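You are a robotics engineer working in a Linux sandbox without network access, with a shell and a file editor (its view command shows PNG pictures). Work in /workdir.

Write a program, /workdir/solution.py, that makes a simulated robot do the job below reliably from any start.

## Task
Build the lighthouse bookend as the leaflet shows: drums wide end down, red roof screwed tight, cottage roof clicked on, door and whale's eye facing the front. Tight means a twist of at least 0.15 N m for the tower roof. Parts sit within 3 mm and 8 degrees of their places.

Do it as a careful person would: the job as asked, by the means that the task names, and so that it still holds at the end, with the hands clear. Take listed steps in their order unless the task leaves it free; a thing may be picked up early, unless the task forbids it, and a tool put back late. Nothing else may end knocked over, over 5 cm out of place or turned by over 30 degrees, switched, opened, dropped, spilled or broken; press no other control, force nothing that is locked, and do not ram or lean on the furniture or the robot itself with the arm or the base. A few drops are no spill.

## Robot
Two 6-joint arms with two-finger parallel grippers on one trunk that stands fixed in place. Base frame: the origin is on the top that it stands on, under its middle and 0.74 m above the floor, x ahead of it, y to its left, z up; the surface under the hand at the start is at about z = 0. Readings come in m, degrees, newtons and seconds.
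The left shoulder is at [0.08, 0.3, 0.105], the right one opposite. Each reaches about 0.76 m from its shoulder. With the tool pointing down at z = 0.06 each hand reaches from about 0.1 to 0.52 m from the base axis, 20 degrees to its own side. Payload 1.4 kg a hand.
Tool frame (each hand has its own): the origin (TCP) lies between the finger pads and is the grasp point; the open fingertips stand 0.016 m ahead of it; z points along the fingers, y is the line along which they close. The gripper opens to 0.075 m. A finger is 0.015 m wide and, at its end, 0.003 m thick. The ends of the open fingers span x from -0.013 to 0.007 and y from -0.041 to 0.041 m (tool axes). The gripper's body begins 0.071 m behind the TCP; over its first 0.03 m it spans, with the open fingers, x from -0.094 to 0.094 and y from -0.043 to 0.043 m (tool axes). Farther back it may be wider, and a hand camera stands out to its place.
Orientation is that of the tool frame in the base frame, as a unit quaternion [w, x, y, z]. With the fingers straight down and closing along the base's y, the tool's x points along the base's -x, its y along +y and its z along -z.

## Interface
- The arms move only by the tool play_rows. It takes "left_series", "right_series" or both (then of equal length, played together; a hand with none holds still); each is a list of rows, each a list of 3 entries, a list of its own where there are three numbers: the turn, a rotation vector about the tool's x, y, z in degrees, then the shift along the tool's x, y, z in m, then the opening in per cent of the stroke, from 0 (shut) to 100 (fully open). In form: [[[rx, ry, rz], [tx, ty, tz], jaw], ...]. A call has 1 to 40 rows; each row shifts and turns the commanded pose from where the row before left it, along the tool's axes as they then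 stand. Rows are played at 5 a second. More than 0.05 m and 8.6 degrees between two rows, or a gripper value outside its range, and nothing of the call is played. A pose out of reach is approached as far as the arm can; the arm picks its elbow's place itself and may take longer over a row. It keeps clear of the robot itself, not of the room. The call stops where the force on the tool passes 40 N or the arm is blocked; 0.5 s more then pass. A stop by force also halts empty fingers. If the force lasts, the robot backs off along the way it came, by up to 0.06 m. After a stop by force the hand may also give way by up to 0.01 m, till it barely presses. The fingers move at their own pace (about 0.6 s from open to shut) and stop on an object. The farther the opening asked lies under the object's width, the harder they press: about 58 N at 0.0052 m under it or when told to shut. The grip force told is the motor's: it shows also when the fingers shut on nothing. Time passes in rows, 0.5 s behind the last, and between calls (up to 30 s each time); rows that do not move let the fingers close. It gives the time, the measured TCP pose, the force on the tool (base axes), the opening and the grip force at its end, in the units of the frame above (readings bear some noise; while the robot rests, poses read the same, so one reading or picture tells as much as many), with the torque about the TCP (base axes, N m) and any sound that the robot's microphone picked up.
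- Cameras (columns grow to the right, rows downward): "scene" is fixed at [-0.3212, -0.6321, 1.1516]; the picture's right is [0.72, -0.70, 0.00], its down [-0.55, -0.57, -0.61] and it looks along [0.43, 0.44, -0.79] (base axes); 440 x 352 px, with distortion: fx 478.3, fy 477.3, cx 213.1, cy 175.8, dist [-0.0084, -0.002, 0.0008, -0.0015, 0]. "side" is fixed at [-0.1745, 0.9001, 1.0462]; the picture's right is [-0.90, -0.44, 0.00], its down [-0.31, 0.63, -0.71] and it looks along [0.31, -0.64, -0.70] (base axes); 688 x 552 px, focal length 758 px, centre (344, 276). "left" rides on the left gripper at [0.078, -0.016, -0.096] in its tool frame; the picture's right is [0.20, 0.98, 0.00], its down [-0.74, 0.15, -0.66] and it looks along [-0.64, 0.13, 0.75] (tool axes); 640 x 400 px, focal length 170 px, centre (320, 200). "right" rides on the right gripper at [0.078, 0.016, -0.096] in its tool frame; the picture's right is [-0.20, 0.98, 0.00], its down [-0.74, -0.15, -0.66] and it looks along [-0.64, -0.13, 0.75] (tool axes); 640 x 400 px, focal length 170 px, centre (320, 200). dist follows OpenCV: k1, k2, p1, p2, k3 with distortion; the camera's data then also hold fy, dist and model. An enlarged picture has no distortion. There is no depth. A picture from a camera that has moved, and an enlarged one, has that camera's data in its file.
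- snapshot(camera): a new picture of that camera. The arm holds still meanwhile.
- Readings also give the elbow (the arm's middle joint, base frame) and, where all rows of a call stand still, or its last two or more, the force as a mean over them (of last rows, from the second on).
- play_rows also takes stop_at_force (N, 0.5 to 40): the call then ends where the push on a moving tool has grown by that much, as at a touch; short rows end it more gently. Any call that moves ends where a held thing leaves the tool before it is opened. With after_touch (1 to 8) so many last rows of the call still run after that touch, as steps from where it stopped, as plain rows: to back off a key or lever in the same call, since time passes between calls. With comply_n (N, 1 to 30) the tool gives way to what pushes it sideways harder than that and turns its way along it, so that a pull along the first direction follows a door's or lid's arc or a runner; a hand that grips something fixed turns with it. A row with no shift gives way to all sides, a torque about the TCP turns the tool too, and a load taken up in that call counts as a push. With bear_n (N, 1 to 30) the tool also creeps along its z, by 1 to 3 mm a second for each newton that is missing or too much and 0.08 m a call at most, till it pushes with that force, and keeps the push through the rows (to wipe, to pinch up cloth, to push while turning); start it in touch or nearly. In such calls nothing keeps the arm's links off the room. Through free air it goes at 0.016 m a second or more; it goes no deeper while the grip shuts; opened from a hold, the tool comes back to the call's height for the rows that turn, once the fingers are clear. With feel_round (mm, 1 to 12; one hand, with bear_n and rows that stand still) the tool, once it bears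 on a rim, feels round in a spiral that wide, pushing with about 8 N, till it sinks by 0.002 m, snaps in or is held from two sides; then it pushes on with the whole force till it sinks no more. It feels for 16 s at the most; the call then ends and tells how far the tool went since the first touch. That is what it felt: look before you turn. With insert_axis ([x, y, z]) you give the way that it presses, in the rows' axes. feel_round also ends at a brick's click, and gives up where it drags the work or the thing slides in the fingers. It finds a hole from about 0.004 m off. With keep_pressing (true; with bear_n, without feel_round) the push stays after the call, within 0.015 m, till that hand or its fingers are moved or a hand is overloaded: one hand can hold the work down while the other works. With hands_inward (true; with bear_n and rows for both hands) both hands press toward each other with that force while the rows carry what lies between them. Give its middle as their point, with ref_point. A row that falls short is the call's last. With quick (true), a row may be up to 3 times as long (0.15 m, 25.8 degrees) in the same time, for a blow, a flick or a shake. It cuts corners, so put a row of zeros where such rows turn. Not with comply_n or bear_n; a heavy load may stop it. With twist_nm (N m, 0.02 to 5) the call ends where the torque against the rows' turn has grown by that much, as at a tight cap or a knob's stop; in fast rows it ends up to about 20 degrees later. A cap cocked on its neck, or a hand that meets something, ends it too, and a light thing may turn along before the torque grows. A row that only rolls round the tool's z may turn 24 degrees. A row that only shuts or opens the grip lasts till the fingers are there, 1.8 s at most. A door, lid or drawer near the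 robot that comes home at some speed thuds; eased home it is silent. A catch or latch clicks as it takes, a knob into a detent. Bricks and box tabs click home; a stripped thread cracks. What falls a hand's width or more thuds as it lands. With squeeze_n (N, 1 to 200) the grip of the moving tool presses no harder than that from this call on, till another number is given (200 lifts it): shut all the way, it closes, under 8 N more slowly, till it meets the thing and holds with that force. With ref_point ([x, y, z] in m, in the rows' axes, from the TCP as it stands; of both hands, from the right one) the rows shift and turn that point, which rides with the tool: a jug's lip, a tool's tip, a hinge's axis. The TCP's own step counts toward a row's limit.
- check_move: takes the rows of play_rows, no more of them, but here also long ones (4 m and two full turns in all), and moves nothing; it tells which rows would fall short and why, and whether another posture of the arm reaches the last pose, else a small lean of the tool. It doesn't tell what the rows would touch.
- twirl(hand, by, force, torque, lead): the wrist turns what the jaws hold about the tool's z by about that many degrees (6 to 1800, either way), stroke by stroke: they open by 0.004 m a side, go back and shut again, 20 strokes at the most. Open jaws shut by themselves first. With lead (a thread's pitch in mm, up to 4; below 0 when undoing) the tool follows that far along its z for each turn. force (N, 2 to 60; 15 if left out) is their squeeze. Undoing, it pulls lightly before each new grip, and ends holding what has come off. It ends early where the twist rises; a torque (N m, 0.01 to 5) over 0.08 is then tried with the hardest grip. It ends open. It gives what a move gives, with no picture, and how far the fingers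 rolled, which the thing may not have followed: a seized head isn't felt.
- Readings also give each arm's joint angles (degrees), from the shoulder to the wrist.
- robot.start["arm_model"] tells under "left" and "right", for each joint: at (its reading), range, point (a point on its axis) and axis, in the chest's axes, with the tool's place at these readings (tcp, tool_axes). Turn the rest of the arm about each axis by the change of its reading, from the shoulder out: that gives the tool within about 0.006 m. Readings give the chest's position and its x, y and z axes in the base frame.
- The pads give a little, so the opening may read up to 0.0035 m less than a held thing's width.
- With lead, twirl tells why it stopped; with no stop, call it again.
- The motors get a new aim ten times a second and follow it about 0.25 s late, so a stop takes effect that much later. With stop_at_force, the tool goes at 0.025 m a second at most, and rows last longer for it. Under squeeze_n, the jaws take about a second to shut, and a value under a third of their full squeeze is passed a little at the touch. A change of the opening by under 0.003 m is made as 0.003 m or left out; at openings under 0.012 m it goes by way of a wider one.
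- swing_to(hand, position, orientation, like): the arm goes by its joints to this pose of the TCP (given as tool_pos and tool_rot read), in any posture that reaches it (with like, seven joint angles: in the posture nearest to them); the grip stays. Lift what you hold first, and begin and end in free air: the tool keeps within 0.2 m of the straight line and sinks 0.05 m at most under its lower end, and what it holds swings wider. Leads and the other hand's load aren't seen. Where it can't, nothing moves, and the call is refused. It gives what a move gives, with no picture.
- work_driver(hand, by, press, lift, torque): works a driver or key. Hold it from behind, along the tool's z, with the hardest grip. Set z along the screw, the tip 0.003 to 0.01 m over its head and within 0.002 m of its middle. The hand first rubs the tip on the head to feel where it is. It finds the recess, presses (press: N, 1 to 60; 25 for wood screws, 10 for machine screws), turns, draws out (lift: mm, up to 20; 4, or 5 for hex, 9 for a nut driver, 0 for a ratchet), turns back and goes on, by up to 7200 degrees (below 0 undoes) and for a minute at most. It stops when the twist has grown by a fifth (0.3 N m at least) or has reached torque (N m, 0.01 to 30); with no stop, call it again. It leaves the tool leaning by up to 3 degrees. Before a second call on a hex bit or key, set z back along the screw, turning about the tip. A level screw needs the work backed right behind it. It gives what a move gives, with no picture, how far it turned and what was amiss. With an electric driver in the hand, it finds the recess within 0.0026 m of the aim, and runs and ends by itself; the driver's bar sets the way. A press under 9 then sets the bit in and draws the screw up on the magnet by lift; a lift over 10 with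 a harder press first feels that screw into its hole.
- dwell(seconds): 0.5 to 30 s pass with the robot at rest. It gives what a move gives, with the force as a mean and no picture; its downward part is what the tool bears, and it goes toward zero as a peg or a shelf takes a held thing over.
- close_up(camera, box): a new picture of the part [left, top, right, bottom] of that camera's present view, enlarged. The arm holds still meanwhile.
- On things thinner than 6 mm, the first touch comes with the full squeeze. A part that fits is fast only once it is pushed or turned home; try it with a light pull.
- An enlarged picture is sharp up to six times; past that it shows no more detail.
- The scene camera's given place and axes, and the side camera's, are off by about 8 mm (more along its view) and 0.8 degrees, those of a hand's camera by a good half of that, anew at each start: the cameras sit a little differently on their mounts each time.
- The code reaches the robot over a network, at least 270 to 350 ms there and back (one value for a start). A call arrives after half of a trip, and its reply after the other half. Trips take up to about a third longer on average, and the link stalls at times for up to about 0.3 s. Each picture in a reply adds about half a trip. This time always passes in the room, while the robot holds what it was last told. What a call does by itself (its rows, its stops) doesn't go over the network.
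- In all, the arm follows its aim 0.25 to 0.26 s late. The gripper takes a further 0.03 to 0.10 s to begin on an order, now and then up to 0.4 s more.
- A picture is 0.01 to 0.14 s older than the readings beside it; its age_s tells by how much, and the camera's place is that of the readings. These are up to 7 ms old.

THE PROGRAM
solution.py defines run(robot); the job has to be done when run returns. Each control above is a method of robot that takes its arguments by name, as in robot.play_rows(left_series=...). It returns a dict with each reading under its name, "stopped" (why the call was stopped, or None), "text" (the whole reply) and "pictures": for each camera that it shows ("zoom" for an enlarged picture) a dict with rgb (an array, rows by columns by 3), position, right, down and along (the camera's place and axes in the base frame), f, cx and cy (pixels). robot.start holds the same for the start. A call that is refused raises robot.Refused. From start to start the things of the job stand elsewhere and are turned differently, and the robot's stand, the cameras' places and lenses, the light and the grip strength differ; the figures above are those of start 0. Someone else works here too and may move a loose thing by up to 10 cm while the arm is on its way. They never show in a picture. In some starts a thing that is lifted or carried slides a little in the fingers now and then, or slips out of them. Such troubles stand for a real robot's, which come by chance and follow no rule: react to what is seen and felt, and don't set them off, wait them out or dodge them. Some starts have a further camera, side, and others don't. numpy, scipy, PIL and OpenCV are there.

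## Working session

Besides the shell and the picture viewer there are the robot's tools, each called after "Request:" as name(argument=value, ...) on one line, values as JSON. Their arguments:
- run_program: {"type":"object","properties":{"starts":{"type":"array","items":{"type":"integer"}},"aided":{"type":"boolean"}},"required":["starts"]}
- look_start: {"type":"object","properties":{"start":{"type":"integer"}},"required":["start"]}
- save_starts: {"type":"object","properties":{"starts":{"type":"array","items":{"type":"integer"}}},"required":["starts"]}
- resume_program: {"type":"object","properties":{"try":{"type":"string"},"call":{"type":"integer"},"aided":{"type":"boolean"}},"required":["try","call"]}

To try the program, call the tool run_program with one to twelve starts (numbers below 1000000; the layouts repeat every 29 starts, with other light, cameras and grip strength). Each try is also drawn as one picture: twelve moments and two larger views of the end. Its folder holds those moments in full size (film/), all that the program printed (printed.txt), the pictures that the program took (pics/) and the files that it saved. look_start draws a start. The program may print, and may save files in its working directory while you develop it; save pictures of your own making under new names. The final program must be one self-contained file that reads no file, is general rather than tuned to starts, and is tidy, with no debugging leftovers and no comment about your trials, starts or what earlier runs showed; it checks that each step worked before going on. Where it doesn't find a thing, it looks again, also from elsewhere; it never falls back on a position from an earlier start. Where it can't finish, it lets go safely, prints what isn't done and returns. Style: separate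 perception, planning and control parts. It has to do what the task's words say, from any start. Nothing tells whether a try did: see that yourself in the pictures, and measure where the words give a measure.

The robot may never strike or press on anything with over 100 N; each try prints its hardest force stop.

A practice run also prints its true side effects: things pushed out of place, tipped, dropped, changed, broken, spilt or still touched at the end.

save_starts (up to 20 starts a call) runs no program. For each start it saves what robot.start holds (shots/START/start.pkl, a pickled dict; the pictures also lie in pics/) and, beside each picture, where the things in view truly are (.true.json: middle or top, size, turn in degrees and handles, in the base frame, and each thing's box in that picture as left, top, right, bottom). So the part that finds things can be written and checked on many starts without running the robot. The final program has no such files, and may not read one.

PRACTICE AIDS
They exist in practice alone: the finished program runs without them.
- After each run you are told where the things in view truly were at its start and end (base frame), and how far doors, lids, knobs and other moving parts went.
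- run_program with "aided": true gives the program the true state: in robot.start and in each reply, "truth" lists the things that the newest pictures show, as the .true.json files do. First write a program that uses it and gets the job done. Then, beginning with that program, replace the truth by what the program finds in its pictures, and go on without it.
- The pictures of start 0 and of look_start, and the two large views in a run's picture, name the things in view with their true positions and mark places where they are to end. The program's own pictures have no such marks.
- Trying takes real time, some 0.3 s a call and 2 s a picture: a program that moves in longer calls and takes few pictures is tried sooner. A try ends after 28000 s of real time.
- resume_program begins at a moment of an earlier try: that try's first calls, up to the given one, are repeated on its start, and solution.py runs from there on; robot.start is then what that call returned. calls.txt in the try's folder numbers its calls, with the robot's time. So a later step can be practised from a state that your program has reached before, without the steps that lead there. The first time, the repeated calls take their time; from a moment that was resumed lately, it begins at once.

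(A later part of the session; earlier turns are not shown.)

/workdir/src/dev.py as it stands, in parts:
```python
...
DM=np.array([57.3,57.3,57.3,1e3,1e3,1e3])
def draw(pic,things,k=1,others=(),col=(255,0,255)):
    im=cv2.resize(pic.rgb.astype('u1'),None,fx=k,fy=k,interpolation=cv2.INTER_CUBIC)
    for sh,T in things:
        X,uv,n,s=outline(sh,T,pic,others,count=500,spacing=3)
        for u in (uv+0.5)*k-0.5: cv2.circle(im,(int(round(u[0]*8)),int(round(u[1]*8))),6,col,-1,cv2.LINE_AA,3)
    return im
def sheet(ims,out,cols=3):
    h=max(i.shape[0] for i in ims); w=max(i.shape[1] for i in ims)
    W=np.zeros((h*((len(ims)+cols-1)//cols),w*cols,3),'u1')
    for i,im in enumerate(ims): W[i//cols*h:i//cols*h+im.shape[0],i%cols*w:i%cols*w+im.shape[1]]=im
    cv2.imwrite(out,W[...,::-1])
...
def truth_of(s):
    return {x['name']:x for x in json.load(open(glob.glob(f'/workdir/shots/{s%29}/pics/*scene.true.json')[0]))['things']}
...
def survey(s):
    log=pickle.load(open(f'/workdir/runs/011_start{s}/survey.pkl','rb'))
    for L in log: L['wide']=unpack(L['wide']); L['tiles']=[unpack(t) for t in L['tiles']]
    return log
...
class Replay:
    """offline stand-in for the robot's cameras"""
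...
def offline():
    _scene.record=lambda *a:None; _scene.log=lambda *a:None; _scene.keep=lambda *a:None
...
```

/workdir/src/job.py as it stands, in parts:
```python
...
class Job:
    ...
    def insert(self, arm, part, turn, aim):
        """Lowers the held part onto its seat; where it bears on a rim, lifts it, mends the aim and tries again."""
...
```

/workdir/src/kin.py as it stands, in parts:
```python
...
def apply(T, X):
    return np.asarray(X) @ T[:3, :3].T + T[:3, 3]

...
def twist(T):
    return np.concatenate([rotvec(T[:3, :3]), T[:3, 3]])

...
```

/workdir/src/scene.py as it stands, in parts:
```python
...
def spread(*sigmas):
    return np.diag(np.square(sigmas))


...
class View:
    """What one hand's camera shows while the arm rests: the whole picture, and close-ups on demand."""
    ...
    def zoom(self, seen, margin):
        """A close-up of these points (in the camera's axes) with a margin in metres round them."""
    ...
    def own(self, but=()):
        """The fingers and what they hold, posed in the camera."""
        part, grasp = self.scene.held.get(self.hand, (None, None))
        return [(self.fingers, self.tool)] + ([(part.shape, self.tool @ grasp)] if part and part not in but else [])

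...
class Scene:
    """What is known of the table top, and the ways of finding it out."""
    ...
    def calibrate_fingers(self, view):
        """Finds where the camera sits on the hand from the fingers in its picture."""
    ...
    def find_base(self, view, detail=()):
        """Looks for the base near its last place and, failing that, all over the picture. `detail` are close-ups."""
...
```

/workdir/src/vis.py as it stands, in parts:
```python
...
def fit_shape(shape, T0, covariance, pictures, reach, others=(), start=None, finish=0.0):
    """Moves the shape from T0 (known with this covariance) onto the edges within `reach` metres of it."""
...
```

```bash
cd /workdir && cat src/kin.py src/solid.py src/log.py src/dev.py src/resume.py t_survey.py lg
```

```text
import numpy as np
from scipy.spatial.transform import Rotation

UP = np.array([0.0, 0.0, 1.0])

def unit(v):
    v = np.asarray(v, float)
    return v / np.linalg.norm(v, axis=-1, keepdims=True)

def rot(vec):
    return Rotation.from_rotvec(vec).as_matrix()

def rotvec(R):
    return Rotation.from_matrix(R).as_rotvec()

def rot_z(a):
    c, s = np.cos(a), np.sin(a)
    return np.array([[c, -s, 0], [s, c, 0], [0, 0, 1.0]])

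def rot_y(a):
    c, s = np.cos(a), np.sin(a)
    return np.array([[c, 0, s], [0, 1.0, 0], [-s, 0, c]])

def rot_x(a):
    c, s = np.cos(a), np.sin(a)
    return np.array([[1.0, 0, 0], [0, c, -s], [0, s, c]])

def pose(R=None, p=(0, 0, 0)):
    T = np.eye(4)
    if R is not None:
        T[:3, :3] = R
    T[:3, 3] = p
    return T

def inv(T):
    return pose(T[:3, :3].T, -T[:3, :3].T @ T[:3, 3])

def apply(T, X):
    return np.asarray(X) @ T[:3, :3].T + T[:3, 3]

def from_quat(q):
    return Rotation.from_quat([q[1], q[2], q[3], q[0]]).as_matrix()

def to_quat(R):
    x, y, z, w = Rotation.from_matrix(R).as_quat()
    return [float(w), float(x), float(y), float(z)]

def tool_rot(heading, lean):
    """Fingers down, leaning by `lean` towards `heading`, the camera on the far side from it."""
    return rot_z(heading) @ rot_y(np.pi - lean)

# canonical joints: yaw (ccw), shoulder, elbow, pitch, wrist yaw, roll  (rad)
L1, L2, L3, L4, OFF = 0.264, np.hypot(0.245, 0.06), 0.074, 0.1663, 0.044
A2 = np.arctan2(0.06, 0.245)
ROOT = {'left': np.array([0.06, 0.3, 0.105]), 'right': np.array([0.06, -0.3, 0.105])}
TOOL0 = rot_y(np.pi / 2)

def to_canon(hand, j):
    s = -1 if hand == 'left' else 1
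    return np.radians([s * j[0], j[1], j[3] - 90, j[4], -s * (j[5] - 90), s * j[6]])

def from_canon(hand, q):
    s = -1 if hand == 'left' else 1
    d = np.degrees(q)
    return [s * d[0], d[1], 0.0, d[2] + 90, d[3], 90 - s * d[4], s * d[5]]

LO = np.radians([-148, -88, -88, -88, -88, -118])
HI = np.radians([148, 118, 85, 88, 88, 118])

def chain(hand, q):
    R = rot_z(q[0]); p1 = ROOT[hand] + R @ [0.02, 0, 0]
    R = R @ rot_y(q[1]); p2 = p1 + R @ [0, 0, L1]
    R = R @ rot_y(q[2]); p3 = p2 + R @ [0.245, 0, 0.06]
    R = R @ rot_y(q[3]); p4 = p3 + R @ [L3, 0, 0]
    R = R @ rot_z(q[4]) @ rot_x(q[5])
    return [p1, p2, p3, p4], pose(R @ TOOL0, p4 + R @ [L4, 0, -OFF])

def fk(hand, q):
    return chain(hand, q)[1]

def ik(hand, T):
    R = T[:3, :3] @ TOOL0.T
    w = T[:3, 3] - R @ [L4, 0, -OFF] - ROOT[hand]
    q0 = np.arctan2(w[1], w[0])
    M = rot_z(-q0) @ R
    q4 = np.arcsin(np.clip(M[1, 0], -1, 1))
    pitch = np.arctan2(-M[2, 0], M[0, 0])
    q5 = np.arctan2(-M[1, 2], M[1, 1])
    r = np.hypot(w[0], w[1]) - 0.02 - L3 * np.cos(pitch)
    z = w[2] + L3 * np.sin(pitch)
    c = (r * r + z * z - L1 * L1 - L2 * L2) / (2 * L1 * L2)
    if abs(c) > 1:
        return None
    bend = np.arccos(c)
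    q1 = np.arctan2(r, z) - np.arctan2(L2 * np.sin(bend), L1 + L2 * np.cos(bend))
    q2 = bend - (np.pi / 2 - A2)
    return np.array([q0, q1, q2, pitch - q1 - q2, q4, q5])

def margin(q):
    return -1.0 if q is None else float(np.min(np.minimum(q - LO, HI - q)))

def camera_mount(hand):
    side = 1 if hand == 'left' else -1
    axes = [[0.2028 * side, -0.7385, -0.643], [0.9792, 0.153 * side, 0.1331 * side], [0, -0.6566, 0.7542]]
    return pose(Rotation.from_matrix(axes).as_matrix(), [0.078, -0.016 * side, -0.0957])

def twist(T):
    return np.concatenate([rotvec(T[:3, :3]), T[:3, 3]])

def nudge(T, d):
    return T @ pose(rot(d[:3]), d[3:6])
from kin import *
import cv2
from copy import copy
from functools import lru_cache
from scipy.spatial import ConvexHull

MATERIALS = ['any', 'table', 'tray', 'wood', 'sea', 'red', 'white', 'grey', 'black', 'yellow', 'teal', 'navy', 'green',
             'plain']
MAT = {name: i for i, name in enumerate(MATERIALS)}


class Solid:
    """A convex body: its bounding planes and the edges between them."""

    def __init__(self, points, material, decal=None, edges=True):
        points = np.asarray(points, float)
        hull = ConvexHull(points)
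        self.material = MAT[material]
        self.points = points[hull.vertices]
        self.centre = (self.points.min(0) + self.points.max(0)) / 2
        self.radius = np.linalg.norm(self.points - self.centre, axis=1).max()
        faces = hull.equations
        self.planes = faces[np.unique(np.round(faces, 5) + 0.0, axis=0, return_index=True)[1]]
        rows = []
        for i, (corners, beside) in enumerate(zip(hull.simplices, hull.neighbors)):
            for k, j in enumerate(beside):
                flatness = faces[i, :3] @ faces[j, :3]
                if j < i or flatness > 0.99999 or not edges:
                    continue
                first, second = faces[i, :3], faces[j, :3]
                if decal is not None:
                    if max(first @ decal, second @ decal) < 0.99:
                        continue
                    first = second = np.asarray(decal, float)
                a, b = np.delete(corners, k)
                rows.append([*points[a], *points[b], *first, *second, flatness < 0.85])
        self.edges = np.array(rows).reshape(-1, 13)

    def shifted(self, by):
        moved = copy(self)
        moved.points, moved.centre = self.points + by, self.centre + by
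        moved.planes = np.column_stack([self.planes[:, :3], self.planes[:, 3] - self.planes[:, :3] @ by])
        moved.edges = self.edges + np.concatenate([by, by, np.zeros(7)])
        return moved

    def hit(self, eye, rays):
        """Distance along each ray at which it enters the body (inf for a miss), and the face met."""
        depth, face = np.full(len(rays), np.inf), np.zeros((len(rays), 3))
        to = self.centre - eye
        near = np.flatnonzero(to @ to - (rays @ to) ** 2 < self.radius ** 2)
        if len(near):
            slope = rays[near] @ self.planes[:, :3].T
            slope[np.abs(slope) < 1e-12] = 1e-12
            t = -(self.planes[:, :3] @ eye + self.planes[:, 3]) / slope
            entries = np.where(slope < 0, t, -np.inf)
            enter, leave = entries.max(1), np.where(slope > 0, t, np.inf).min(1)
            met = (enter < leave) & (enter > 0)
            depth[near[met]] = enter[met]
            face[near[met]] = self.planes[entries.argmax(1)[met], :3]
        return depth, face


def box(x, y, z, material, **kw):
    return Solid([[a, b, c] for a in x for b in y for c in z], material, **kw)


def lathe(profile, material, at=(0, 0), sides=36, **kw):
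    turn = np.arange(sides) * 2 * np.pi / sides
    grow = 2 / (1 + np.cos(np.pi / sides))
    return Solid([[at[0] + grow * r * np.cos(a), at[1] + grow * r * np.sin(a), z] for r, z in profile for a in turn],
                 material, **kw)


def slab(outline, axis, span, material, **kw):
    """A flat outline drawn out along one axis."""
    return Solid([np.insert(np.array(p, float), axis, s) for p in outline for s in span], material, **kw)


class Shape:
    def __init__(self, solids):
        self.solids = solids
        self.edges = np.vstack([s.edges for s in solids])
        self.owner = np.concatenate([np.full(len(s.edges), i) for i, s in enumerate(solids)])
        self.points = np.vstack([s.points for s in solids])

    def cast(self, T, rays, skip=None):
        """Depth, material and face normal met by the camera's rays; T is the shape's pose in the camera."""
        eye, local = inv(T)[:3, 3], rays @ T[:3, :3]
        depth, material, face = np.full(len(rays), np.inf), np.zeros(len(rays), int), np.zeros((len(rays), 3))
        for i, solid in enumerate(self.solids):
            d, n = solid.hit(eye, local)
            if skip is not None:
                d[skip == i] = np.inf
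            nearer = d < depth
            depth[nearer], material[nearer], face[nearer] = d[nearer], solid.material, n[nearer]
        return depth, material, face


def cast_all(things, rays):
    depth, material = np.full(len(rays), np.inf), np.zeros(len(rays), int)
    for shape, T in things:
        d, m, _ = shape.cast(T, rays)
        material[d < depth] = m[d < depth]
        depth = np.minimum(depth, d)
    return depth, material
import numpy as np, cv2, time, pickle
np.set_printoptions(precision=2,suppress=True,linewidth=220)
class L: robot=None; n=0; t=0.0; truth={}; calls=0; text=''; pics=0
def log(*a):
    with open('log.txt','a') as f: print('%4d %6.1f'%(L.calls,L.t),*[('%.2f'%x if isinstance(x,float) else x) for x in a],file=f)
def mm(T):
    from kin import twist
    d=twist(T); return '[%s deg | %s mm]'%(' '.join('%.1f'%v for v in np.degrees(d[:3])),' '.join('%.1f'%v for v in d[3:]*1e3))
def keep(name,pic,things,others=()):
    from dev import draw
    L.n+=1; cv2.imwrite('d%03d_%s.jpg'%(L.n,name.replace(' ','_')),draw(pic,things,1,others)[...,::-1],[1,88])
class Spy:
    def __init__(s,robot): s.r=robot; s.start=robot.start; s.Refused=robot.Refused; L.truth={x['name']:x for x in robot.start.get('truth',[])}
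    def __getattr__(s,n):
        def f(**k):
            r=getattr(s.r,n)(**k); L.calls+=1; L.pics+=n in('snapshot','close_up'); L.t=r.get('t',L.t); L.text=r.get('text','')
            for x in r.get('truth',[]) or []: L.truth[x['name']]=x
            return r
        return f

def record(view,gap):
    sc=view.scene
    with open('views.pkl','ab') as f: pickle.dump(dict(pic=L.pics-1,call=L.calls,hand=view.hand,gap=gap,cal=(sc.calibration.state,sc.calibration.covariance),tints=sc.tints,poses={p.name:T for p,T in sc.poses.items()},held={h:(p.name,T) for h,(p,T) in sc.held.items()},seated=[p.name for p in sc.seated],calibrated=sc.calibrated,truth=L.truth),f)
def tru(name):
    t=L.truth.get({'base':'bookend base','whale':'toy whale','cottage':'toy cottage'}.get(name,name))
    return '' if not t else 'true %s %s'%(t['centre'],t.get('yaw'))

def extra(r):
    return {k:v for k,v in r.items() if not k.startswith(('left_','right_','chest')) and k not in('t','text','pictures','truth') and v is not None and 'joints allow' not in k and 'stop' not in k}
from plan import *
import pickle,glob,json,time
np.set_printoptions(precision=2,suppress=True,linewidth=200)
DM=np.array([57.3,57.3,57.3,1e3,1e3,1e3])
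def draw(pic,things,k=1,others=(),col=(255,0,255)):
    im=cv2.resize(pic.rgb.astype('u1'),None,fx=k,fy=k,interpolation=cv2.INTER_CUBIC)
    for sh,T in things:
        X,uv,n,s=outline(sh,T,pic,others,count=500,spacing=3)
        for u in (uv+0.5)*k-0.5: cv2.circle(im,(int(round(u[0]*8)),int(round(u[1]*8))),6,col,-1,cv2.LINE_AA,3)
    return im
def sheet(ims,out,cols=3):
    h=max(i.shape[0] for i in ims); w=max(i.shape[1] for i in ims)
    W=np.zeros((h*((len(ims)+cols-1)//cols),w*cols,3),'u1')
    for i,im in enumerate(ims): W[i//cols*h:i//cols*h+im.shape[0],i%cols*w:i%cols*w+im.shape[1]]=im
    cv2.imwrite(out,W[...,::-1])
def unpack(p):
    p=dict(p); p['rgb']=cv2.imdecode(p['rgb'],1); return p
def truth_of(s):
    return {x['name']:x for x in json.load(open(glob.glob(f'/workdir/shots/{s%29}/pics/*scene.true.json')[0]))['things']}
SURVEYS=[29,32,34,37,40,44,47,48,50,52,56]
def survey(s):
    log=pickle.load(open(f'/workdir/runs/011_start{s}/survey.pkl','rb'))
    for L in log: L['wide']=unpack(L['wide']); L['tiles']=[unpack(t) for t in L['tiles']]
    return log
NAMES={'base':'bookend base','whale':'toy whale','cottage':'toy cottage'}
def true_pose(TR,part):
    t=TR[NAMES.get(part.name,part.name)]
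    T=upright(*t['centre'][:2],t['foot_top_z'][0],np.radians(t['yaw']))
    return T@pose(None,[-.0024,0,0]) if part is WHALE else T
class Replay:
    """offline stand-in for the robot's cameras"""
    n=0
    def __init__(s,L): s.L=L
    def snapshot(s,camera): return {'pictures':{camera:s.L['wide']}}
    def close_up(s,camera,box):
        Replay.n+=1; w=s.L['wide']; k=min(640/(box[2]-box[0]),max([3.0]+[t['f']/w['f'] for t in s.L['tiles']])); W,H=int((box[2]-box[0])*k),int((box[3]-box[1])*k); f=w['f']*k; cx=(w['cx']-box[0])*k; cy=(w['cy']-box[1])*k
        out=np.zeros((H,W,3),'u1')
        for t in [w]+s.L['tiles']:
            a=f/t['f']; M=np.array([[a,0,cx-.5-a*(t['cx']-.5)],[0,a,cy-.5-a*(t['cy']-.5)]])
            g=1 if t is w else np.mean(w['rgb'][max(0,int(w['cy']-t['cy']*w['f']/t['f'])):,max(0,int(w['cx']-t['cx']*w['f']/t['f'])):][:int(400*w['f']/t['f']),:int(640*w['f']/t['f'])])/t['rgb'].mean()
            cv2.warpAffine(np.clip(t['rgb']*g,0,255).astype('u1'),M,(W,H),out,cv2.INTER_LINEAR,cv2.BORDER_TRANSPARENT)
        return {'pictures':{'zoom':dict(rgb=out,f=f,cx=cx,cy=cy)}}

def true_scene(s):
    TR=truth_of(s); sc=Scene(); sc.poses={p:true_pose(TR,p) for p in [BASE]+PARTS}; sc.calibrated=set(HANDS)
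    v=sc.ground.votes; v[0]=1
    for n,t in TR.items():
        if 'tray' in n or 'leaflet' in n:
            T=upright(*t['centre'][:2],0,np.radians(t.get('yaw',0))); L=apply(inv(T),at_height(GROUND,0.0)); d=np.maximum(np.abs(L[...,0])-t['size'][0]/2,np.abs(L[...,1])-t['size'][1]/2)
            v[:,d<0]=np.array([0,0,1.])[:,None]
            if 'tray' in n: v[:,d<-.008]=np.array([0,1.,0])[:,None]
    return sc

import scene as _scene, log as _log, os
BY={p.name:p for p in [BASE]+PARTS}
def offline():
    _scene.record=lambda *a:None; _scene.log=lambda *a:None; _scene.keep=lambda *a:None
def records(run):
    run=glob.glob(f'/workdir/runs/{run}*')[0]; out=[]
    files=[f for f in sorted(glob.glob(run+'/pics/*.png'),key=lambda f:int(os.path.basename(f).split('_')[0])) if not os.path.basename(f).startswith('000')]
    with open(run+'/views.pkl','rb') as f:
        while True:
            try: out.append(pickle.load(f))
            except EOFError: break
    for a,b in zip(out,out[1:]+[dict(pic=len(files))]): a['files']=files[a['pic']:b['pic']]
    return out
def load_pic(f):
    d=json.load(open(f[:-3]+'json')); d['rgb']=cv2.imread(f)[...,::-1]; return d
def load_view(r):
    offline(); sc=Scene(); sc.calibration.state,sc.calibration.covariance=r['cal']; sc.tints=dict(r['tints']); sc.poses={BY[n]:T for n,T in r['poses'].items()}
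    sc.held={h:(BY[n],T) for h,(n,T) in r['held'].items()}; sc.seated=[BY[n] for n in r['seated']]; sc.calibrated=set(r['calibrated'])
    P=[load_pic(f) for f in r['files']]
    return View(Replay(dict(wide=P[0],tiles=sorted(P[1:],key=lambda p:p['f']))),r['hand'],r['gap'],sc),sc
def at_call(run,call):
    return load_view([r for r in records(run) if r['call']<=call][-1])
from job import *
import dev
def resume(robot,run,call):
    r=[r for r in dev.records(run) if r['call']>call][0]; job=Job(robot); sc=job.scene; BY=dev.BY
    sc.calibration.state,sc.calibration.covariance=r['cal']; sc.tints=dict(r['tints']); sc.poses={BY[n]:T for n,T in r['poses'].items()}
    sc.held={h:(BY[n],T) for h,(n,T) in r['held'].items()}; sc.seated=[BY[n] for n in r['seated']]; sc.calibrated=set(r['calibrated']); sc.set_base(sc.poses[BASE])
    if 'votes' in r: sc.ground.votes=r['votes']
    for h,a in job.arms.items():
        a.trust=0
        if h in sc.held: a.jaw=0.0
    return job
import sys; sys.path.insert(0,'src')
from dev import *
offline()
for s in ([int(a) for a in sys.argv[1:]] or SURVEYS):
    TR=truth_of(s); log=survey(s); sc=Scene(); t0=time.time(); Replay.n=0; info=[]; done=set(); views=[]
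    for i in (0,2,1,3,4,0,5,7,6,8,9,5):
        L=log[i]; v=View(Replay(L),L['h'],.075,sc); views.append(v)
        if v.hand not in done and sc.calibrate_fingers(v): done.add(v.hand)
        f=sc.find_base(v); info.append('%.2f'%f.quality if f else '-')
        if v.hand in sc.calibrated: sc.find_parts(v,PARTS)
    print(s,'%.0fs'%(time.time()-t0),Replay.n,len(done),[sc.tints[h][:2].round(2).tolist() for h in HANDS],' '.join(info))
    o=[]
    for p in [BASE]+PARTS:
        if p not in sc.poses: o.append(p.name+' MISSING'); continue
        T=true_pose(TR,p); e=np.linalg.norm(sc.poses[p][:2,3]-T[:2,3])*1e3; a=np.degrees(yaw_of(inv(T)@sc.poses[p])*p.turns); a=(a+180)%360-180
        o.append('%.0f'%e+('/%.0f°'%a if p.turns else '')+'(%.2f)'%sc.merit.get(p,0))
    print('    ',' '.join(o))
    for v in views: v.robot=None
    pickle.dump((sc.calibration,{p.name:T for p,T in sc.poses.items()},sc.tints),open(f'tmp/scene{s}.pkl','wb'))
#!/bin/bash
# lg RUN [from to]
f=$(ls -d /workdir/runs/$1*)/log.txt
awk -v a=${2:-0} -v b=${3:-99999} '$1>=a && $1<=b' $f | sed -e 's/true [^t]*true/T/' -e 's/{"[a-z]* joints allow[^]]*]/{/' -e 's/  */ /g' | cut -c1-${W:-200}
```

```bash
cd /workdir && time python t_survey.py 29 32 34 37 2>&1 | tail -20; ls runs/ | tail -20; cat runs/013_start12/log.txt | head -20
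```

```text
29 12s 52 2 [[0.12, -0.32], [0.1, -0.32]] 0.84 0.87 0.79 - - 0.85 0.85 0.83 0.83 - - 0.80
     7/0°(0.00) 8/0°(0.78) 17/-1°(0.54) 11/1°(0.76) 4(0.55) 7(0.66) 7(0.65) 6(0.61) 6(0.58) 5(0.50) 8(0.63) 8(0.67)
32 10s 52 2 [[0.02, -0.21], [0.01, -0.21]] - 0.88 0.78 0.87 0.79 0.84 0.81 0.75 - 0.71 - 0.79
     21/3°(0.00) 12/3°(0.56) 9/3°(0.76) 9/6°(0.70) 19(0.54) 38(0.55) 33(0.60) 29(0.66) 37(0.51) 43(0.50) 33(0.59) 37(0.62)
34 10s 63 2 [[0.06, -0.31], [0.03, -0.26]] - - 0.91 0.75 - 0.77 0.87 0.79 0.87 0.72 - 0.84
     4/-1°(0.00) 5/-1°(0.76) 3/-1°(0.45) 12/-1°(0.51) 3(0.59) 12(0.63) 11(0.62) 8(0.69) 9(0.68) 9(0.60) 10(0.66) 12(0.64)
37 8s 47 2 [[0.07, -0.31], [0.07, -0.31]] 0.97 0.85 0.93 0.71 0.88 0.96 - 0.84 - - - 0.89
     4/-2°(0.00) 12/-2°(0.68) 10/-2°(0.73) 12/-3°(0.63) 2(0.70) 8(0.55) 5(0.60) 8(0.62) 6(0.55) 12(0.60) 7(0.62) 8(0.68)
009_start9
010_start23
010_start9
011_start29
011_start32
011_start34
011_start37
011_start40
011_start44
011_start47
011_start48
011_start50
011_start52
011_start56
012_start12
012_start23
013_start12
013_start23
014_start23
015_start23
   8   12.8 survey left 55 0 True None [0. 0. 0. 0. 0. 0.]
  11   18.0 survey left 0 0 True 0.90 [-0.02 -0.    0.26 -0.68  1.86  0.95]
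  30   31.2 survey left -50 0 True 0.96 [-0.02 -0.07 -0.05 -0.01  2.42  0.24]
  36   38.3 survey left -35 -90 True 0.95 [-0.02 -0.01 -0.01 -0.01  2.5   0.24]
  42   45.7 survey left 35 90 True 0.92 [-0.01 -0.12 -0.03  0.11  2.35  0.31]
  46   50.5 survey left 0 0 True 0.88 [-0.02 -0.12  0.02  0.04  2.33  0.3 ]
  49   54.8 survey left 55 0 True 0.86 [-0.01 -0.19 -0.04  0.19  2.26  0.34]
  53   57.9 survey right 55 0 True None [0. 0. 0. 0. 0. 0.]
  57   62.6 survey right 0 0 True None [0. 0. 0. 0. 0. 0.]
  61   67.1 survey right -50 0 True None [0. 0. 0. 0. 0. 0.]
  65   73.4 survey right -35 -90 True None [0. 0. 0. 0. 0. 0.]
  69   79.9 survey right 35 90 True None [0. 0. 0. 0. 0. 0.]
  73   84.6 survey right 0 0 True None [0. 0. 0. 0. 0. 0.]
  76   89.7 survey right 55 0 True None [0. 0. 0. 0. 0. 0.]
  76   89.7 found [0.69 0.71 0.67 0.7  0.59 0.61 0.65 0.49 0.47 0.57 0.69]
  76   89.7 PICK whale left 15 0 1.57
  79   97.0   look whale 0.94 [-0.4 -0.7 -0.0 deg | -9.2 -3.8 10.9 mm]
  82   99.6   look whale 0.95 [-0.7 -1.0 0.1 deg | -0.3 0.9 -0.0 mm]
  84  103.5   at part [0.1 0.1 -0.1 deg | 0.2 -1.0 -0.7 mm] [ 1.1 -2.   0.6]
  85  105.6   gripped 11.40 23.30 [0.1 0.1 -0.0 deg | 0.1 -1.0 -0.7 mm]
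real	0m42.591s
user	0m41.196s
sys	0m0.503s
```

```bash
cd /workdir && cat > t_b.py <<'E'
import sys; sys.path.insert(0,'src')
from dev import *
offline()
s=int(sys.argv[1])
TR=truth_of(s); log=survey(s); sc=Scene(); done=set(); ims=[]
for i in (0,2,1,3,4,0,5,7,6,8,9,5):
    L=log[i]; v=View(Replay(L),L['h'],.075,sc)
    if v.hand not in done and sc.calibrate_fingers(v): done.add(v.hand)
    f=sc.find_base(v); b=v.basefit
    print(i,f is not None,'%.2f %.2f %d'%(b.found,b.colour,b.count))
    if b.count:
        p=v.zoom(apply(b.T,BASE.shape.points),0.02)
        ims.append(cv2.resize(draw(p,[(BASE.shape,b.T)],1,v.own()),(640,400)))
sheet(ims,'tmp/b.png',3)
E
python t_b.py 32
```

```text
0 False 0.61 0.85 244
2 True 0.88 0.95 240
1 True 0.78 0.97 246
3 True 0.87 0.98 198
4 True 0.78 0.98 232
0 True 0.83 0.91 249
5 True 0.81 0.89 152
7 True 0.75 0.98 263
6 False 0.41 0.36 247
8 True 0.70 0.94 153
9 False 0.00 0.00 0
5 True 0.79 0.90 151
```

View /workdir/tmp/b.png

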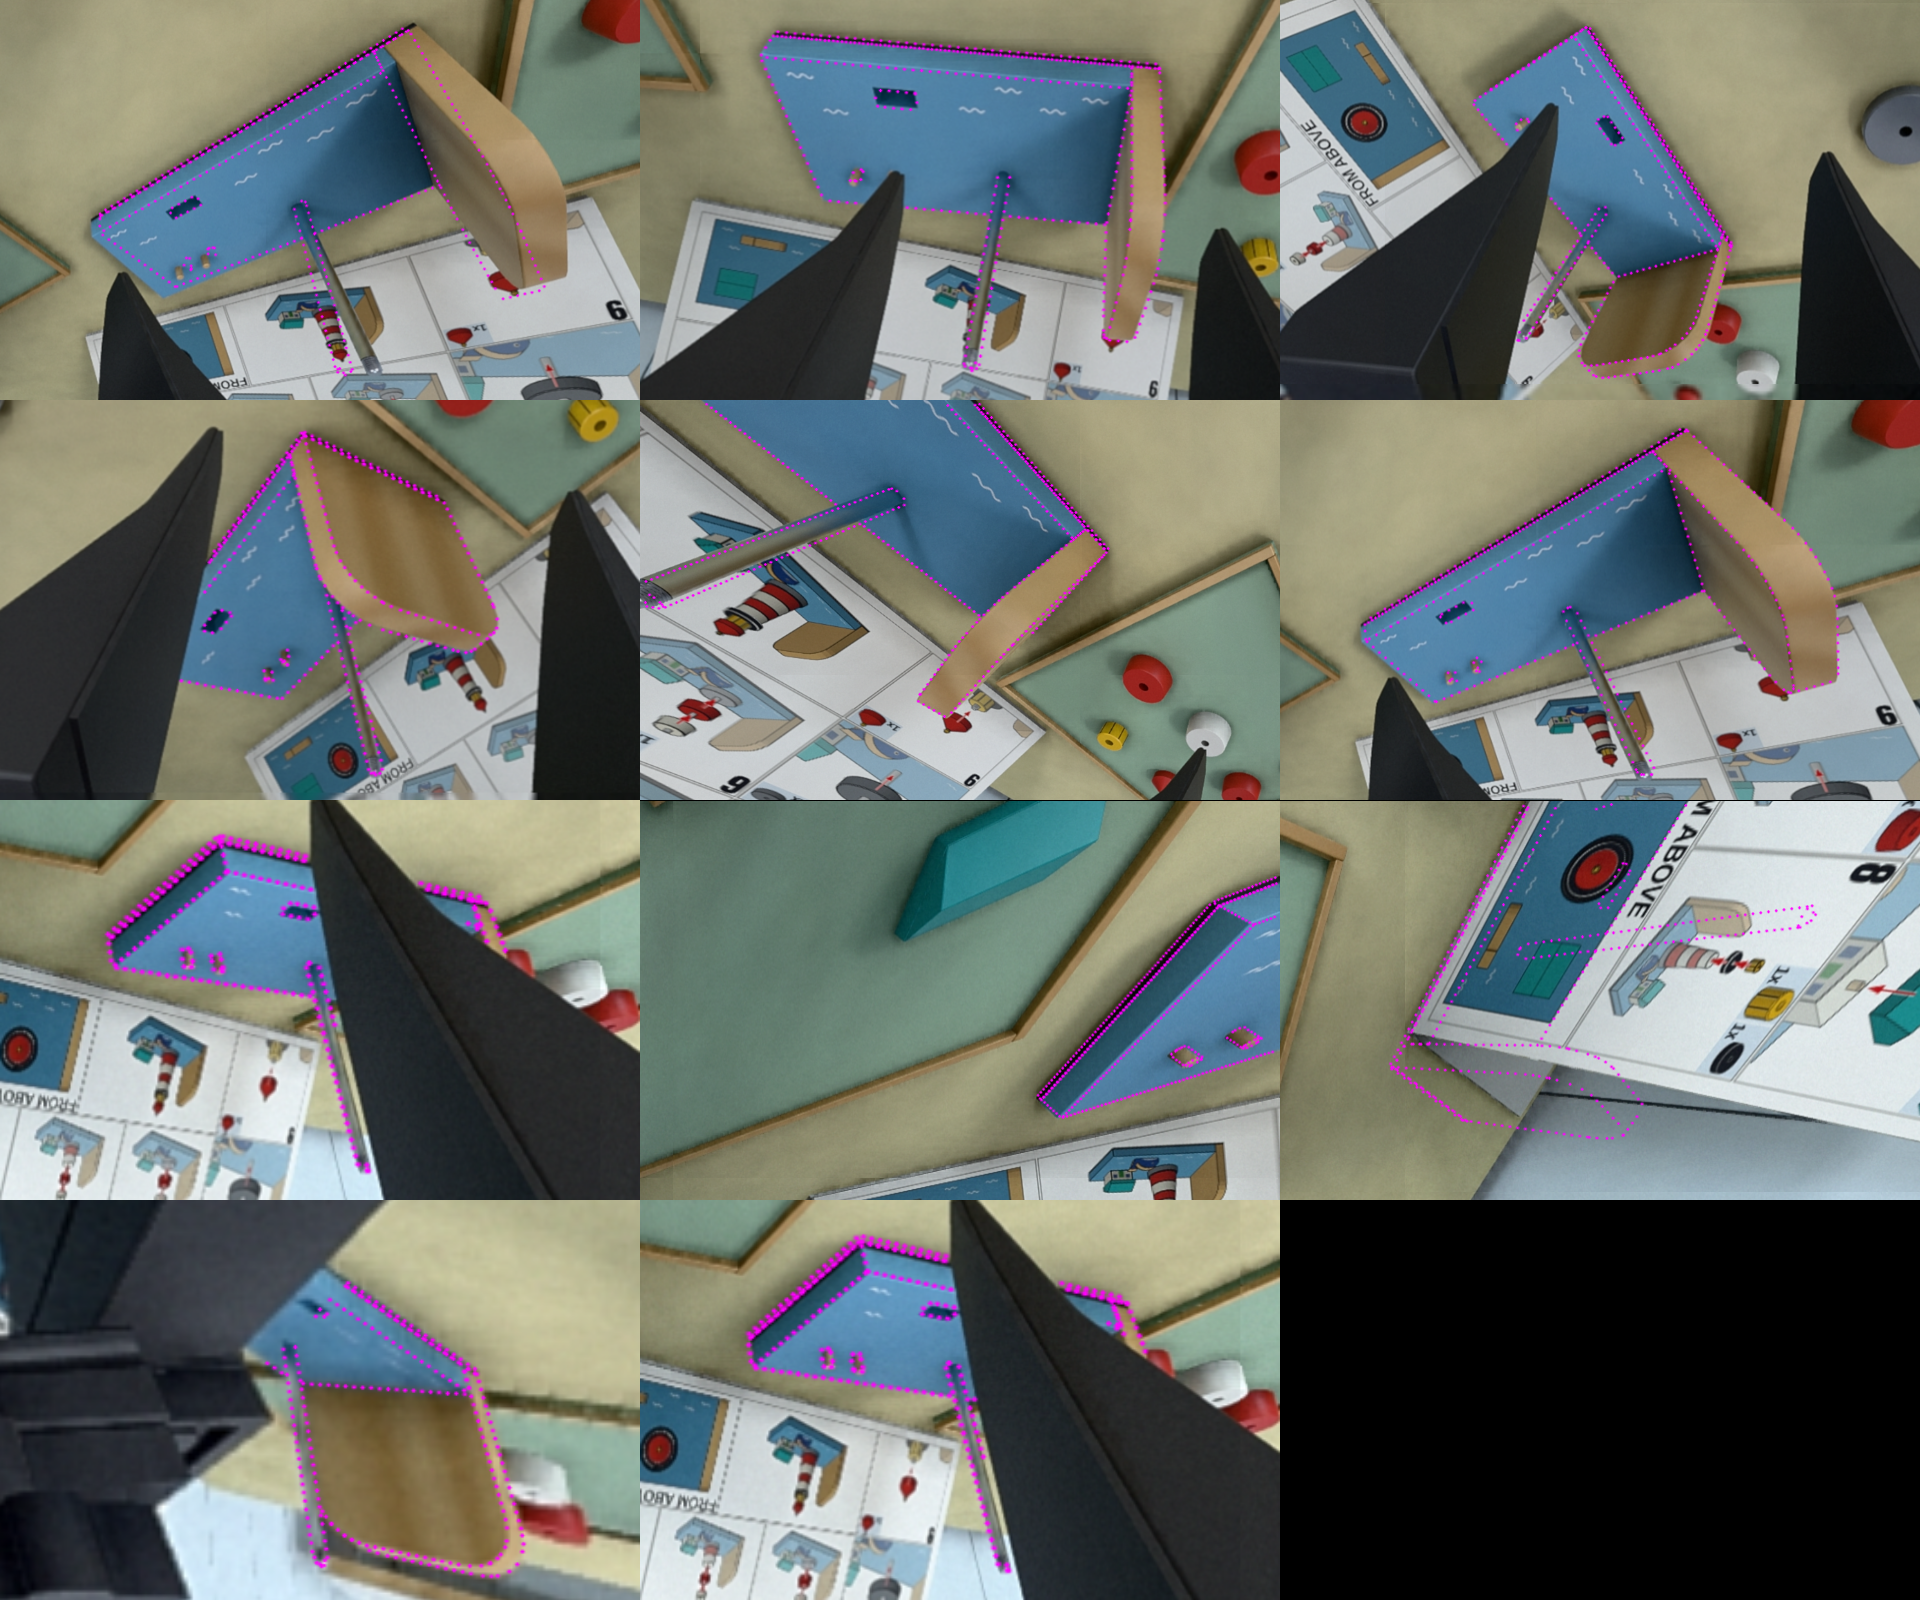

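```bash
cd /workdir && cat cal_base3.py; ls -la tmp | head -40
```

```text
import sys; sys.path.insert(0,'src')
from dev import *
P=dict(deck=24,plate=4,hx=112,hy=60,ux=96,uh=132,ur=33,uy=60,rt=166,rc=3,rq=2,rx=-22,ry=18,rr=4,sx=40,sy=-38,sa=12.2,sb=6.2,px=66,py=26,pd=12,ph=12,pr=3,pex=112,pey=60)
def mk(p):
    g={k:v*MM for k,v in p.items()}; D=g['deck']
    arc=[(s*(g['uy']-g['ur']+g['ur']*np.cos(a)),g['uh']-g['ur']+g['ur']*np.sin(a)) for s in(-1,1) for a in np.linspace(0,np.pi/2,7)]
    return Shape([box((-g['ux'],g['hx']),(-g['hy'],g['hy']),(g['plate'],D),'sea'),box((-.112,g['pex']),(-g['pey'],g['pey']),(0,g['plate']),'plain'),
      slab(arc+[(-g['uy'],g['plate']),(g['uy'],g['plate'])],0,(-.112,-g['ux']),'wood'),
      lathe([(g['rr'],D),(g['rr'],g['rt']-g['rc']),(g['rq'],g['rt'])],'plain',(g['rx'],g['ry']),20),
      box((g['sx']-g['sa'],g['sx']+g['sa']),(g['sy']-g['sb'],g['sy']+g['sb']),(D,D+5e-5),'plain',decal=UP),
      *[lathe([(g['pr'],D),(g['pr'],D+g['ph'])],'wood',(g['px']+d*g['pd'],g['py']),20) for d in(-1,1)]])

V=pickle.load(open('tmp/V.pkl','rb'))[::2]
for run in ('013_start12','013_start23'):
    for r in [r for r in records(run) if len(r['seated']) in (3,4) and r['held']][1::3]:
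        v,sc=load_view(r); sc.seated=[p for p in sc.seated if run[-2:]=='23' or p is WHALE or p in RINGS]; f=sc.find_base(v)
        if f: V+=[(v.last,f.T,v.others(but=[BASE])),(Picture(*[(d['rgb'],d['f'],[d['cx']-.5,d['cy']-.5]) for d in [load_pic(r['files'][1])]][0],v.wide.tint),f.T,v.others(but=[BASE]))]
def score(p,keep=False):
    S=mk(p); t=0
    for i,(pic,T,o) in enumerate(V):
        f=fit_shape(S,T,spread(.02,.02,.02,.005,.005,.005),[pic],.0003,o)
        X,uv,n,sd=outline(S,f.T,pic,o,count=900,spacing=2)
        if len(X)<5: continue
        off,mark,w=find_edges(pic,uv,n,sd,np.full(len(X),3.0)); t+=np.mean(np.exp(-off**2/2/.7**2)*(mark>.25))
        if keep: V[i]=(pic,f.T,o)
    return t/len(V)
print(len(V),score(P,True))
for k,st in eval(sys.argv[1]).items():
    xs=P[k]+st*np.arange(-2,3); ys=[score({**P,k:x}) for x in xs]; print(k,xs,np.array(ys)*100,flush=True); P[k]=xs[np.argmax(ys)]; score(P,True)
total 265028
drwxr-xr-x 2 agent agent      4096 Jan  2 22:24 .
drwxr-xr-x 8 agent agent      4096 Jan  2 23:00 ..
-rw-r--r-- 1 agent agent 102135407 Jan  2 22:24 V.pkl
-rw-r--r-- 1 agent agent    319207 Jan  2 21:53 a.png
-rw-r--r-- 1 agent agent       577 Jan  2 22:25 a.txt
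-rw-r--r-- 1 agent agent   3713237 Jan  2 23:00 b.png
-rw-r--r-- 1 agent agent       781 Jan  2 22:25 b.txt
-rw-r--r-- 1 agent agent    737376 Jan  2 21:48 colours.pkl
-rw-r--r-- 1 agent agent    860303 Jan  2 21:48 feat.pkl
-rw-r--r-- 1 agent agent    117159 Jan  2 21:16 fits13.pkl
-rw-r--r-- 1 agent agent    116682 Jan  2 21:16 fits23.pkl
-rw-r--r-- 1 agent agent    115784 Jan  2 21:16 fits4.pkl
-rw-r--r-- 1 agent agent   1050789 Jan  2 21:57 ground29.pkl
-rw-r--r-- 1 agent agent   1050789 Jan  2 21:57 ground32.pkl
-rw-r--r-- 1 agent agent   1050789 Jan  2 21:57 ground34.pkl
-rw-r--r-- 1 agent agent   1050789 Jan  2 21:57 ground37.pkl
-rw-r--r-- 1 agent agent   1050789 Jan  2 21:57 ground40.pkl
-rw-r--r-- 1 agent agent   1050789 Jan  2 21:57 ground44.pkl
-rw-r--r-- 1 agent agent   1050789 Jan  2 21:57 ground47.pkl
-rw-r--r-- 1 agent agent   1050789 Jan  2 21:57 ground48.pkl
-rw-r--r-- 1 agent agent   1050789 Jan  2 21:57 ground50.pkl
-rw-r--r-- 1 agent agent   1050789 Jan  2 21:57 ground52.pkl
-rw-r--r-- 1 agent agent   1050789 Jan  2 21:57 ground56.pkl
-rw-r--r-- 1 agent agent    600468 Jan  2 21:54 lay.png
-rw-r--r-- 1 agent agent      1755 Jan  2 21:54 lay.py
-rw-r--r-- 1 agent agent   1358877 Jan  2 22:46 o.png
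-rw-r--r-- 1 agent agent 141337692 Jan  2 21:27 partviews.pkl
-rw-r--r-- 1 agent agent      8504 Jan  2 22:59 scene29.pkl
-rw-r--r-- 1 agent agent      8504 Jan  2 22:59 scene32.pkl
-rw-r--r-- 1 agent agent      8504 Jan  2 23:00 scene34.pkl
-rw-r--r-- 1 agent agent      8504 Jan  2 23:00 scene37.pkl
-rw-r--r-- 1 agent agent      8504 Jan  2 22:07 scene40.pkl
-rw-r--r-- 1 agent agent      8504 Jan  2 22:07 scene44.pkl
-rw-r--r-- 1 agent agent      8504 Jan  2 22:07 scene47.pkl
-rw-r--r-- 1 agent agent      8504 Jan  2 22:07 scene48.pkl
-rw-r--r-- 1 agent agent      8504 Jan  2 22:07 scene50.pkl
-rw-r--r-- 1 agent agent      8504 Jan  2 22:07 scene52.pkl
-rw-r--r-- 1 agent agent      8504 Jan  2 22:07 scene56.pkl
-rw-r--r-- 1 agent agent   3469911 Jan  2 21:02 scenes0.png
```

```bash
cd /workdir && cat tmp/a.txt tmp/b.txt; cat > t_b2.py <<'E'
import sys; sys.path.insert(0,'src')
from dev import *
offline()
s=int(sys.argv[1])
TR=truth_of(s); log=survey(s); sc=Scene(); done=set(); ims=[]
for i in (0,2,1,3,4,0,5,7,6,8,9,5):
    L=log[i]; v=View(Replay(L),L['h'],.075,sc)
    if v.hand not in done and sc.calibrate_fingers(v): done.add(v.hand)
    f=sc.find_base(v); b=v.basefit
    if f:
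        p=v.zoom(apply(b.T,BASE.shape.points),0.02)
        o=[]
        for r in (0.001,0.003,0.008):
            g=fit_shape(BASE.shape,b.T,spread(.05,.05,.05,.02,.02,.02),[p],r,v.own()); o.append('%.2f %s'%(g.found,(twist(inv(b.T)@g.T)*DM).round(1)))
        print(i,'%.2f %.2f %d'%(b.found,b.colour,b.count),*o)
        if i in (2,4): ims.append(draw(p,[(BASE.shape,g.T)],2,v.own())[:800,:1280])
sheet(ims,'tmp/b.png',1)
E
python t_b2.py 32
```

```text
29 0.7499117497969559
uh [130 131 132 133 134] [79.96 80.76 79.88 79.61 77.97]
ur [29 31 33 35 37] [81.18 81.79 80.82 80.74 79.89]
ux [95.  95.5 96.  96.5 97. ] [77.81 79.81 82.01 82.86 80.83]
uy [59.2 59.6 60.  60.4 60.8] [81.81 82.42 82.77 82.92 82.34]
plate [3.  3.5 4.  4.5 5. ] [79.99 81.63 82.9  83.31 83.07]
pex [111.  111.5 112.  112.5 113. ] [83.1  83.29 83.27 83.42 83.07]
pey [59.2 59.6 60.  60.4 60.8] [82.27 82.64 83.4  81.53 78.96]
deck [23.2 23.6 24.  24.4 24.8] [83.99 83.95 83.39 82.86 82.22]
hx [111.4 111.7 112.  112.3 112.6] [83.24 83.4  83.95 84.28 84.35]
29 0.7499117497969559
rx [-22.6 -22.3 -22.  -21.7 -21.4] [78.45 79.2  79.88 80.17 78.81]
ry [17.4 17.7 18.  18.3 18.6] [78.38 80.38 80.67 80.42 76.06]
rr [3.8 3.9 4.  4.1 4.2] [79.52 80.38 80.92 79.53 77.4 ]
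rt [165.  165.5 166.  166.5 167. ] [80.55 80.73 80.9  80.81 80.66]
sa [11.7  11.95 12.2  12.45 12.7 ] [81.07 81.03 80.86 80.84 80.53]
sb [5.7  5.95 6.2  6.45 6.7 ] [80.61 80.61 81.01 80.72 80.31]
ph [11.  11.5 12.  12.5 13. ] [82.02 81.69 81.   80.59 80.13]
pr [2.7  2.85 3.   3.15 3.3 ] [80.21 81.69 82.23 80.91 79.83]
px [65.4 65.7 66.  66.3 66.6] [81.39 81.67 82.15 82.98 83.22]
py [25.4 25.7 26.  26.3 26.6] [82.79 83.17 83.21 82.97 82.51]
sx [39.4 39.7 40.  40.3 40.6] [82.97 83.19 83.25 83.18 83.09]
sy [-38.6 -38.3 -38.  -37.7 -37.4] [82.86 83.03 83.18 82.49 82.1 ]
2 0.88 0.95 240 0.89 [ 0.4 -0.2 -0.1  0.3  1.  -0.9] 0.88 [ 0.5 -0.2 -0.2  0.3  1.1 -1.1] 0.89 [ 0.5 -0.2 -0.2  0.3  1.1 -1.1]
1 0.78 0.97 246 0.77 [-0.   0.4  0.2  0.1 -0.2  0.4] 0.86 [ 0.2 -0.4 -0.2  0.  -0.   0.1] 0.94 [ 0.6 -0.5 -0.  -0.  -0.   0.2]
3 0.87 0.98 198 0.90 [ 0.3 -0.2  0.   1.   1.  -1.4] 0.89 [ 0.3 -0.2  0.   1.1  1.1 -1.5] 0.89 [ 0.3 -0.2  0.   1.1  1.1 -1.5]
4 0.78 0.98 232 0.78 [ 0.1  0.1  0.  -0.1  0.3 -0.3] 0.79 [ 0.2  0.1  0.  -0.1  0.4 -0.4] 0.88 [ 0.3 -0.1 -0.6  0.7 -0.9  0.7]
0 0.83 0.91 249 0.84 [ 0.4 -0.1 -0.1 -0.1  1.3 -1.2] 0.84 [ 0.4 -0.1 -0.1 -0.1  1.3 -1.2] 0.77 [-0.6 -0.5 -0.5  1.7 -2.8  2.7]
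5 0.81 0.89 152 0.80 [ 0.  -0.1 -0.   0.   0.1 -0.1] 0.82 [-0.  -0.1 -0.1  0.4 -0.2  0.1] 0.80 [-0.  -0.1 -0.   0.   0.1 -0.1]
7 0.75 0.98 263 0.77 [ 0.1  0.4 -0.1 -2.4  2.1 -1. ] 0.79 [ 0.4  0.  -0.6 -4.1  4.8 -2.9] 0.79 [ 0.4  0.  -0.6 -4.1  4.8 -2.9]
8 0.70 0.94 153 0.72 [-0.1 -0.2  0.   1.1 -0.5  0.5] 0.72 [-0.1 -0.2  0.   1.3 -0.6  0.6] 0.71 [-0.  -0.2  0.1  1.4 -0.6  0.6]
5 0.79 0.90 151 0.79 [-0.   0.1  0.1 -0.3  0.   0. ] 0.81 [-0.   0.1  0.1 -0.2 -0.   0.1] 0.81 [-0.   0.2  0.1 -0.2 -0.1  0.1]
```

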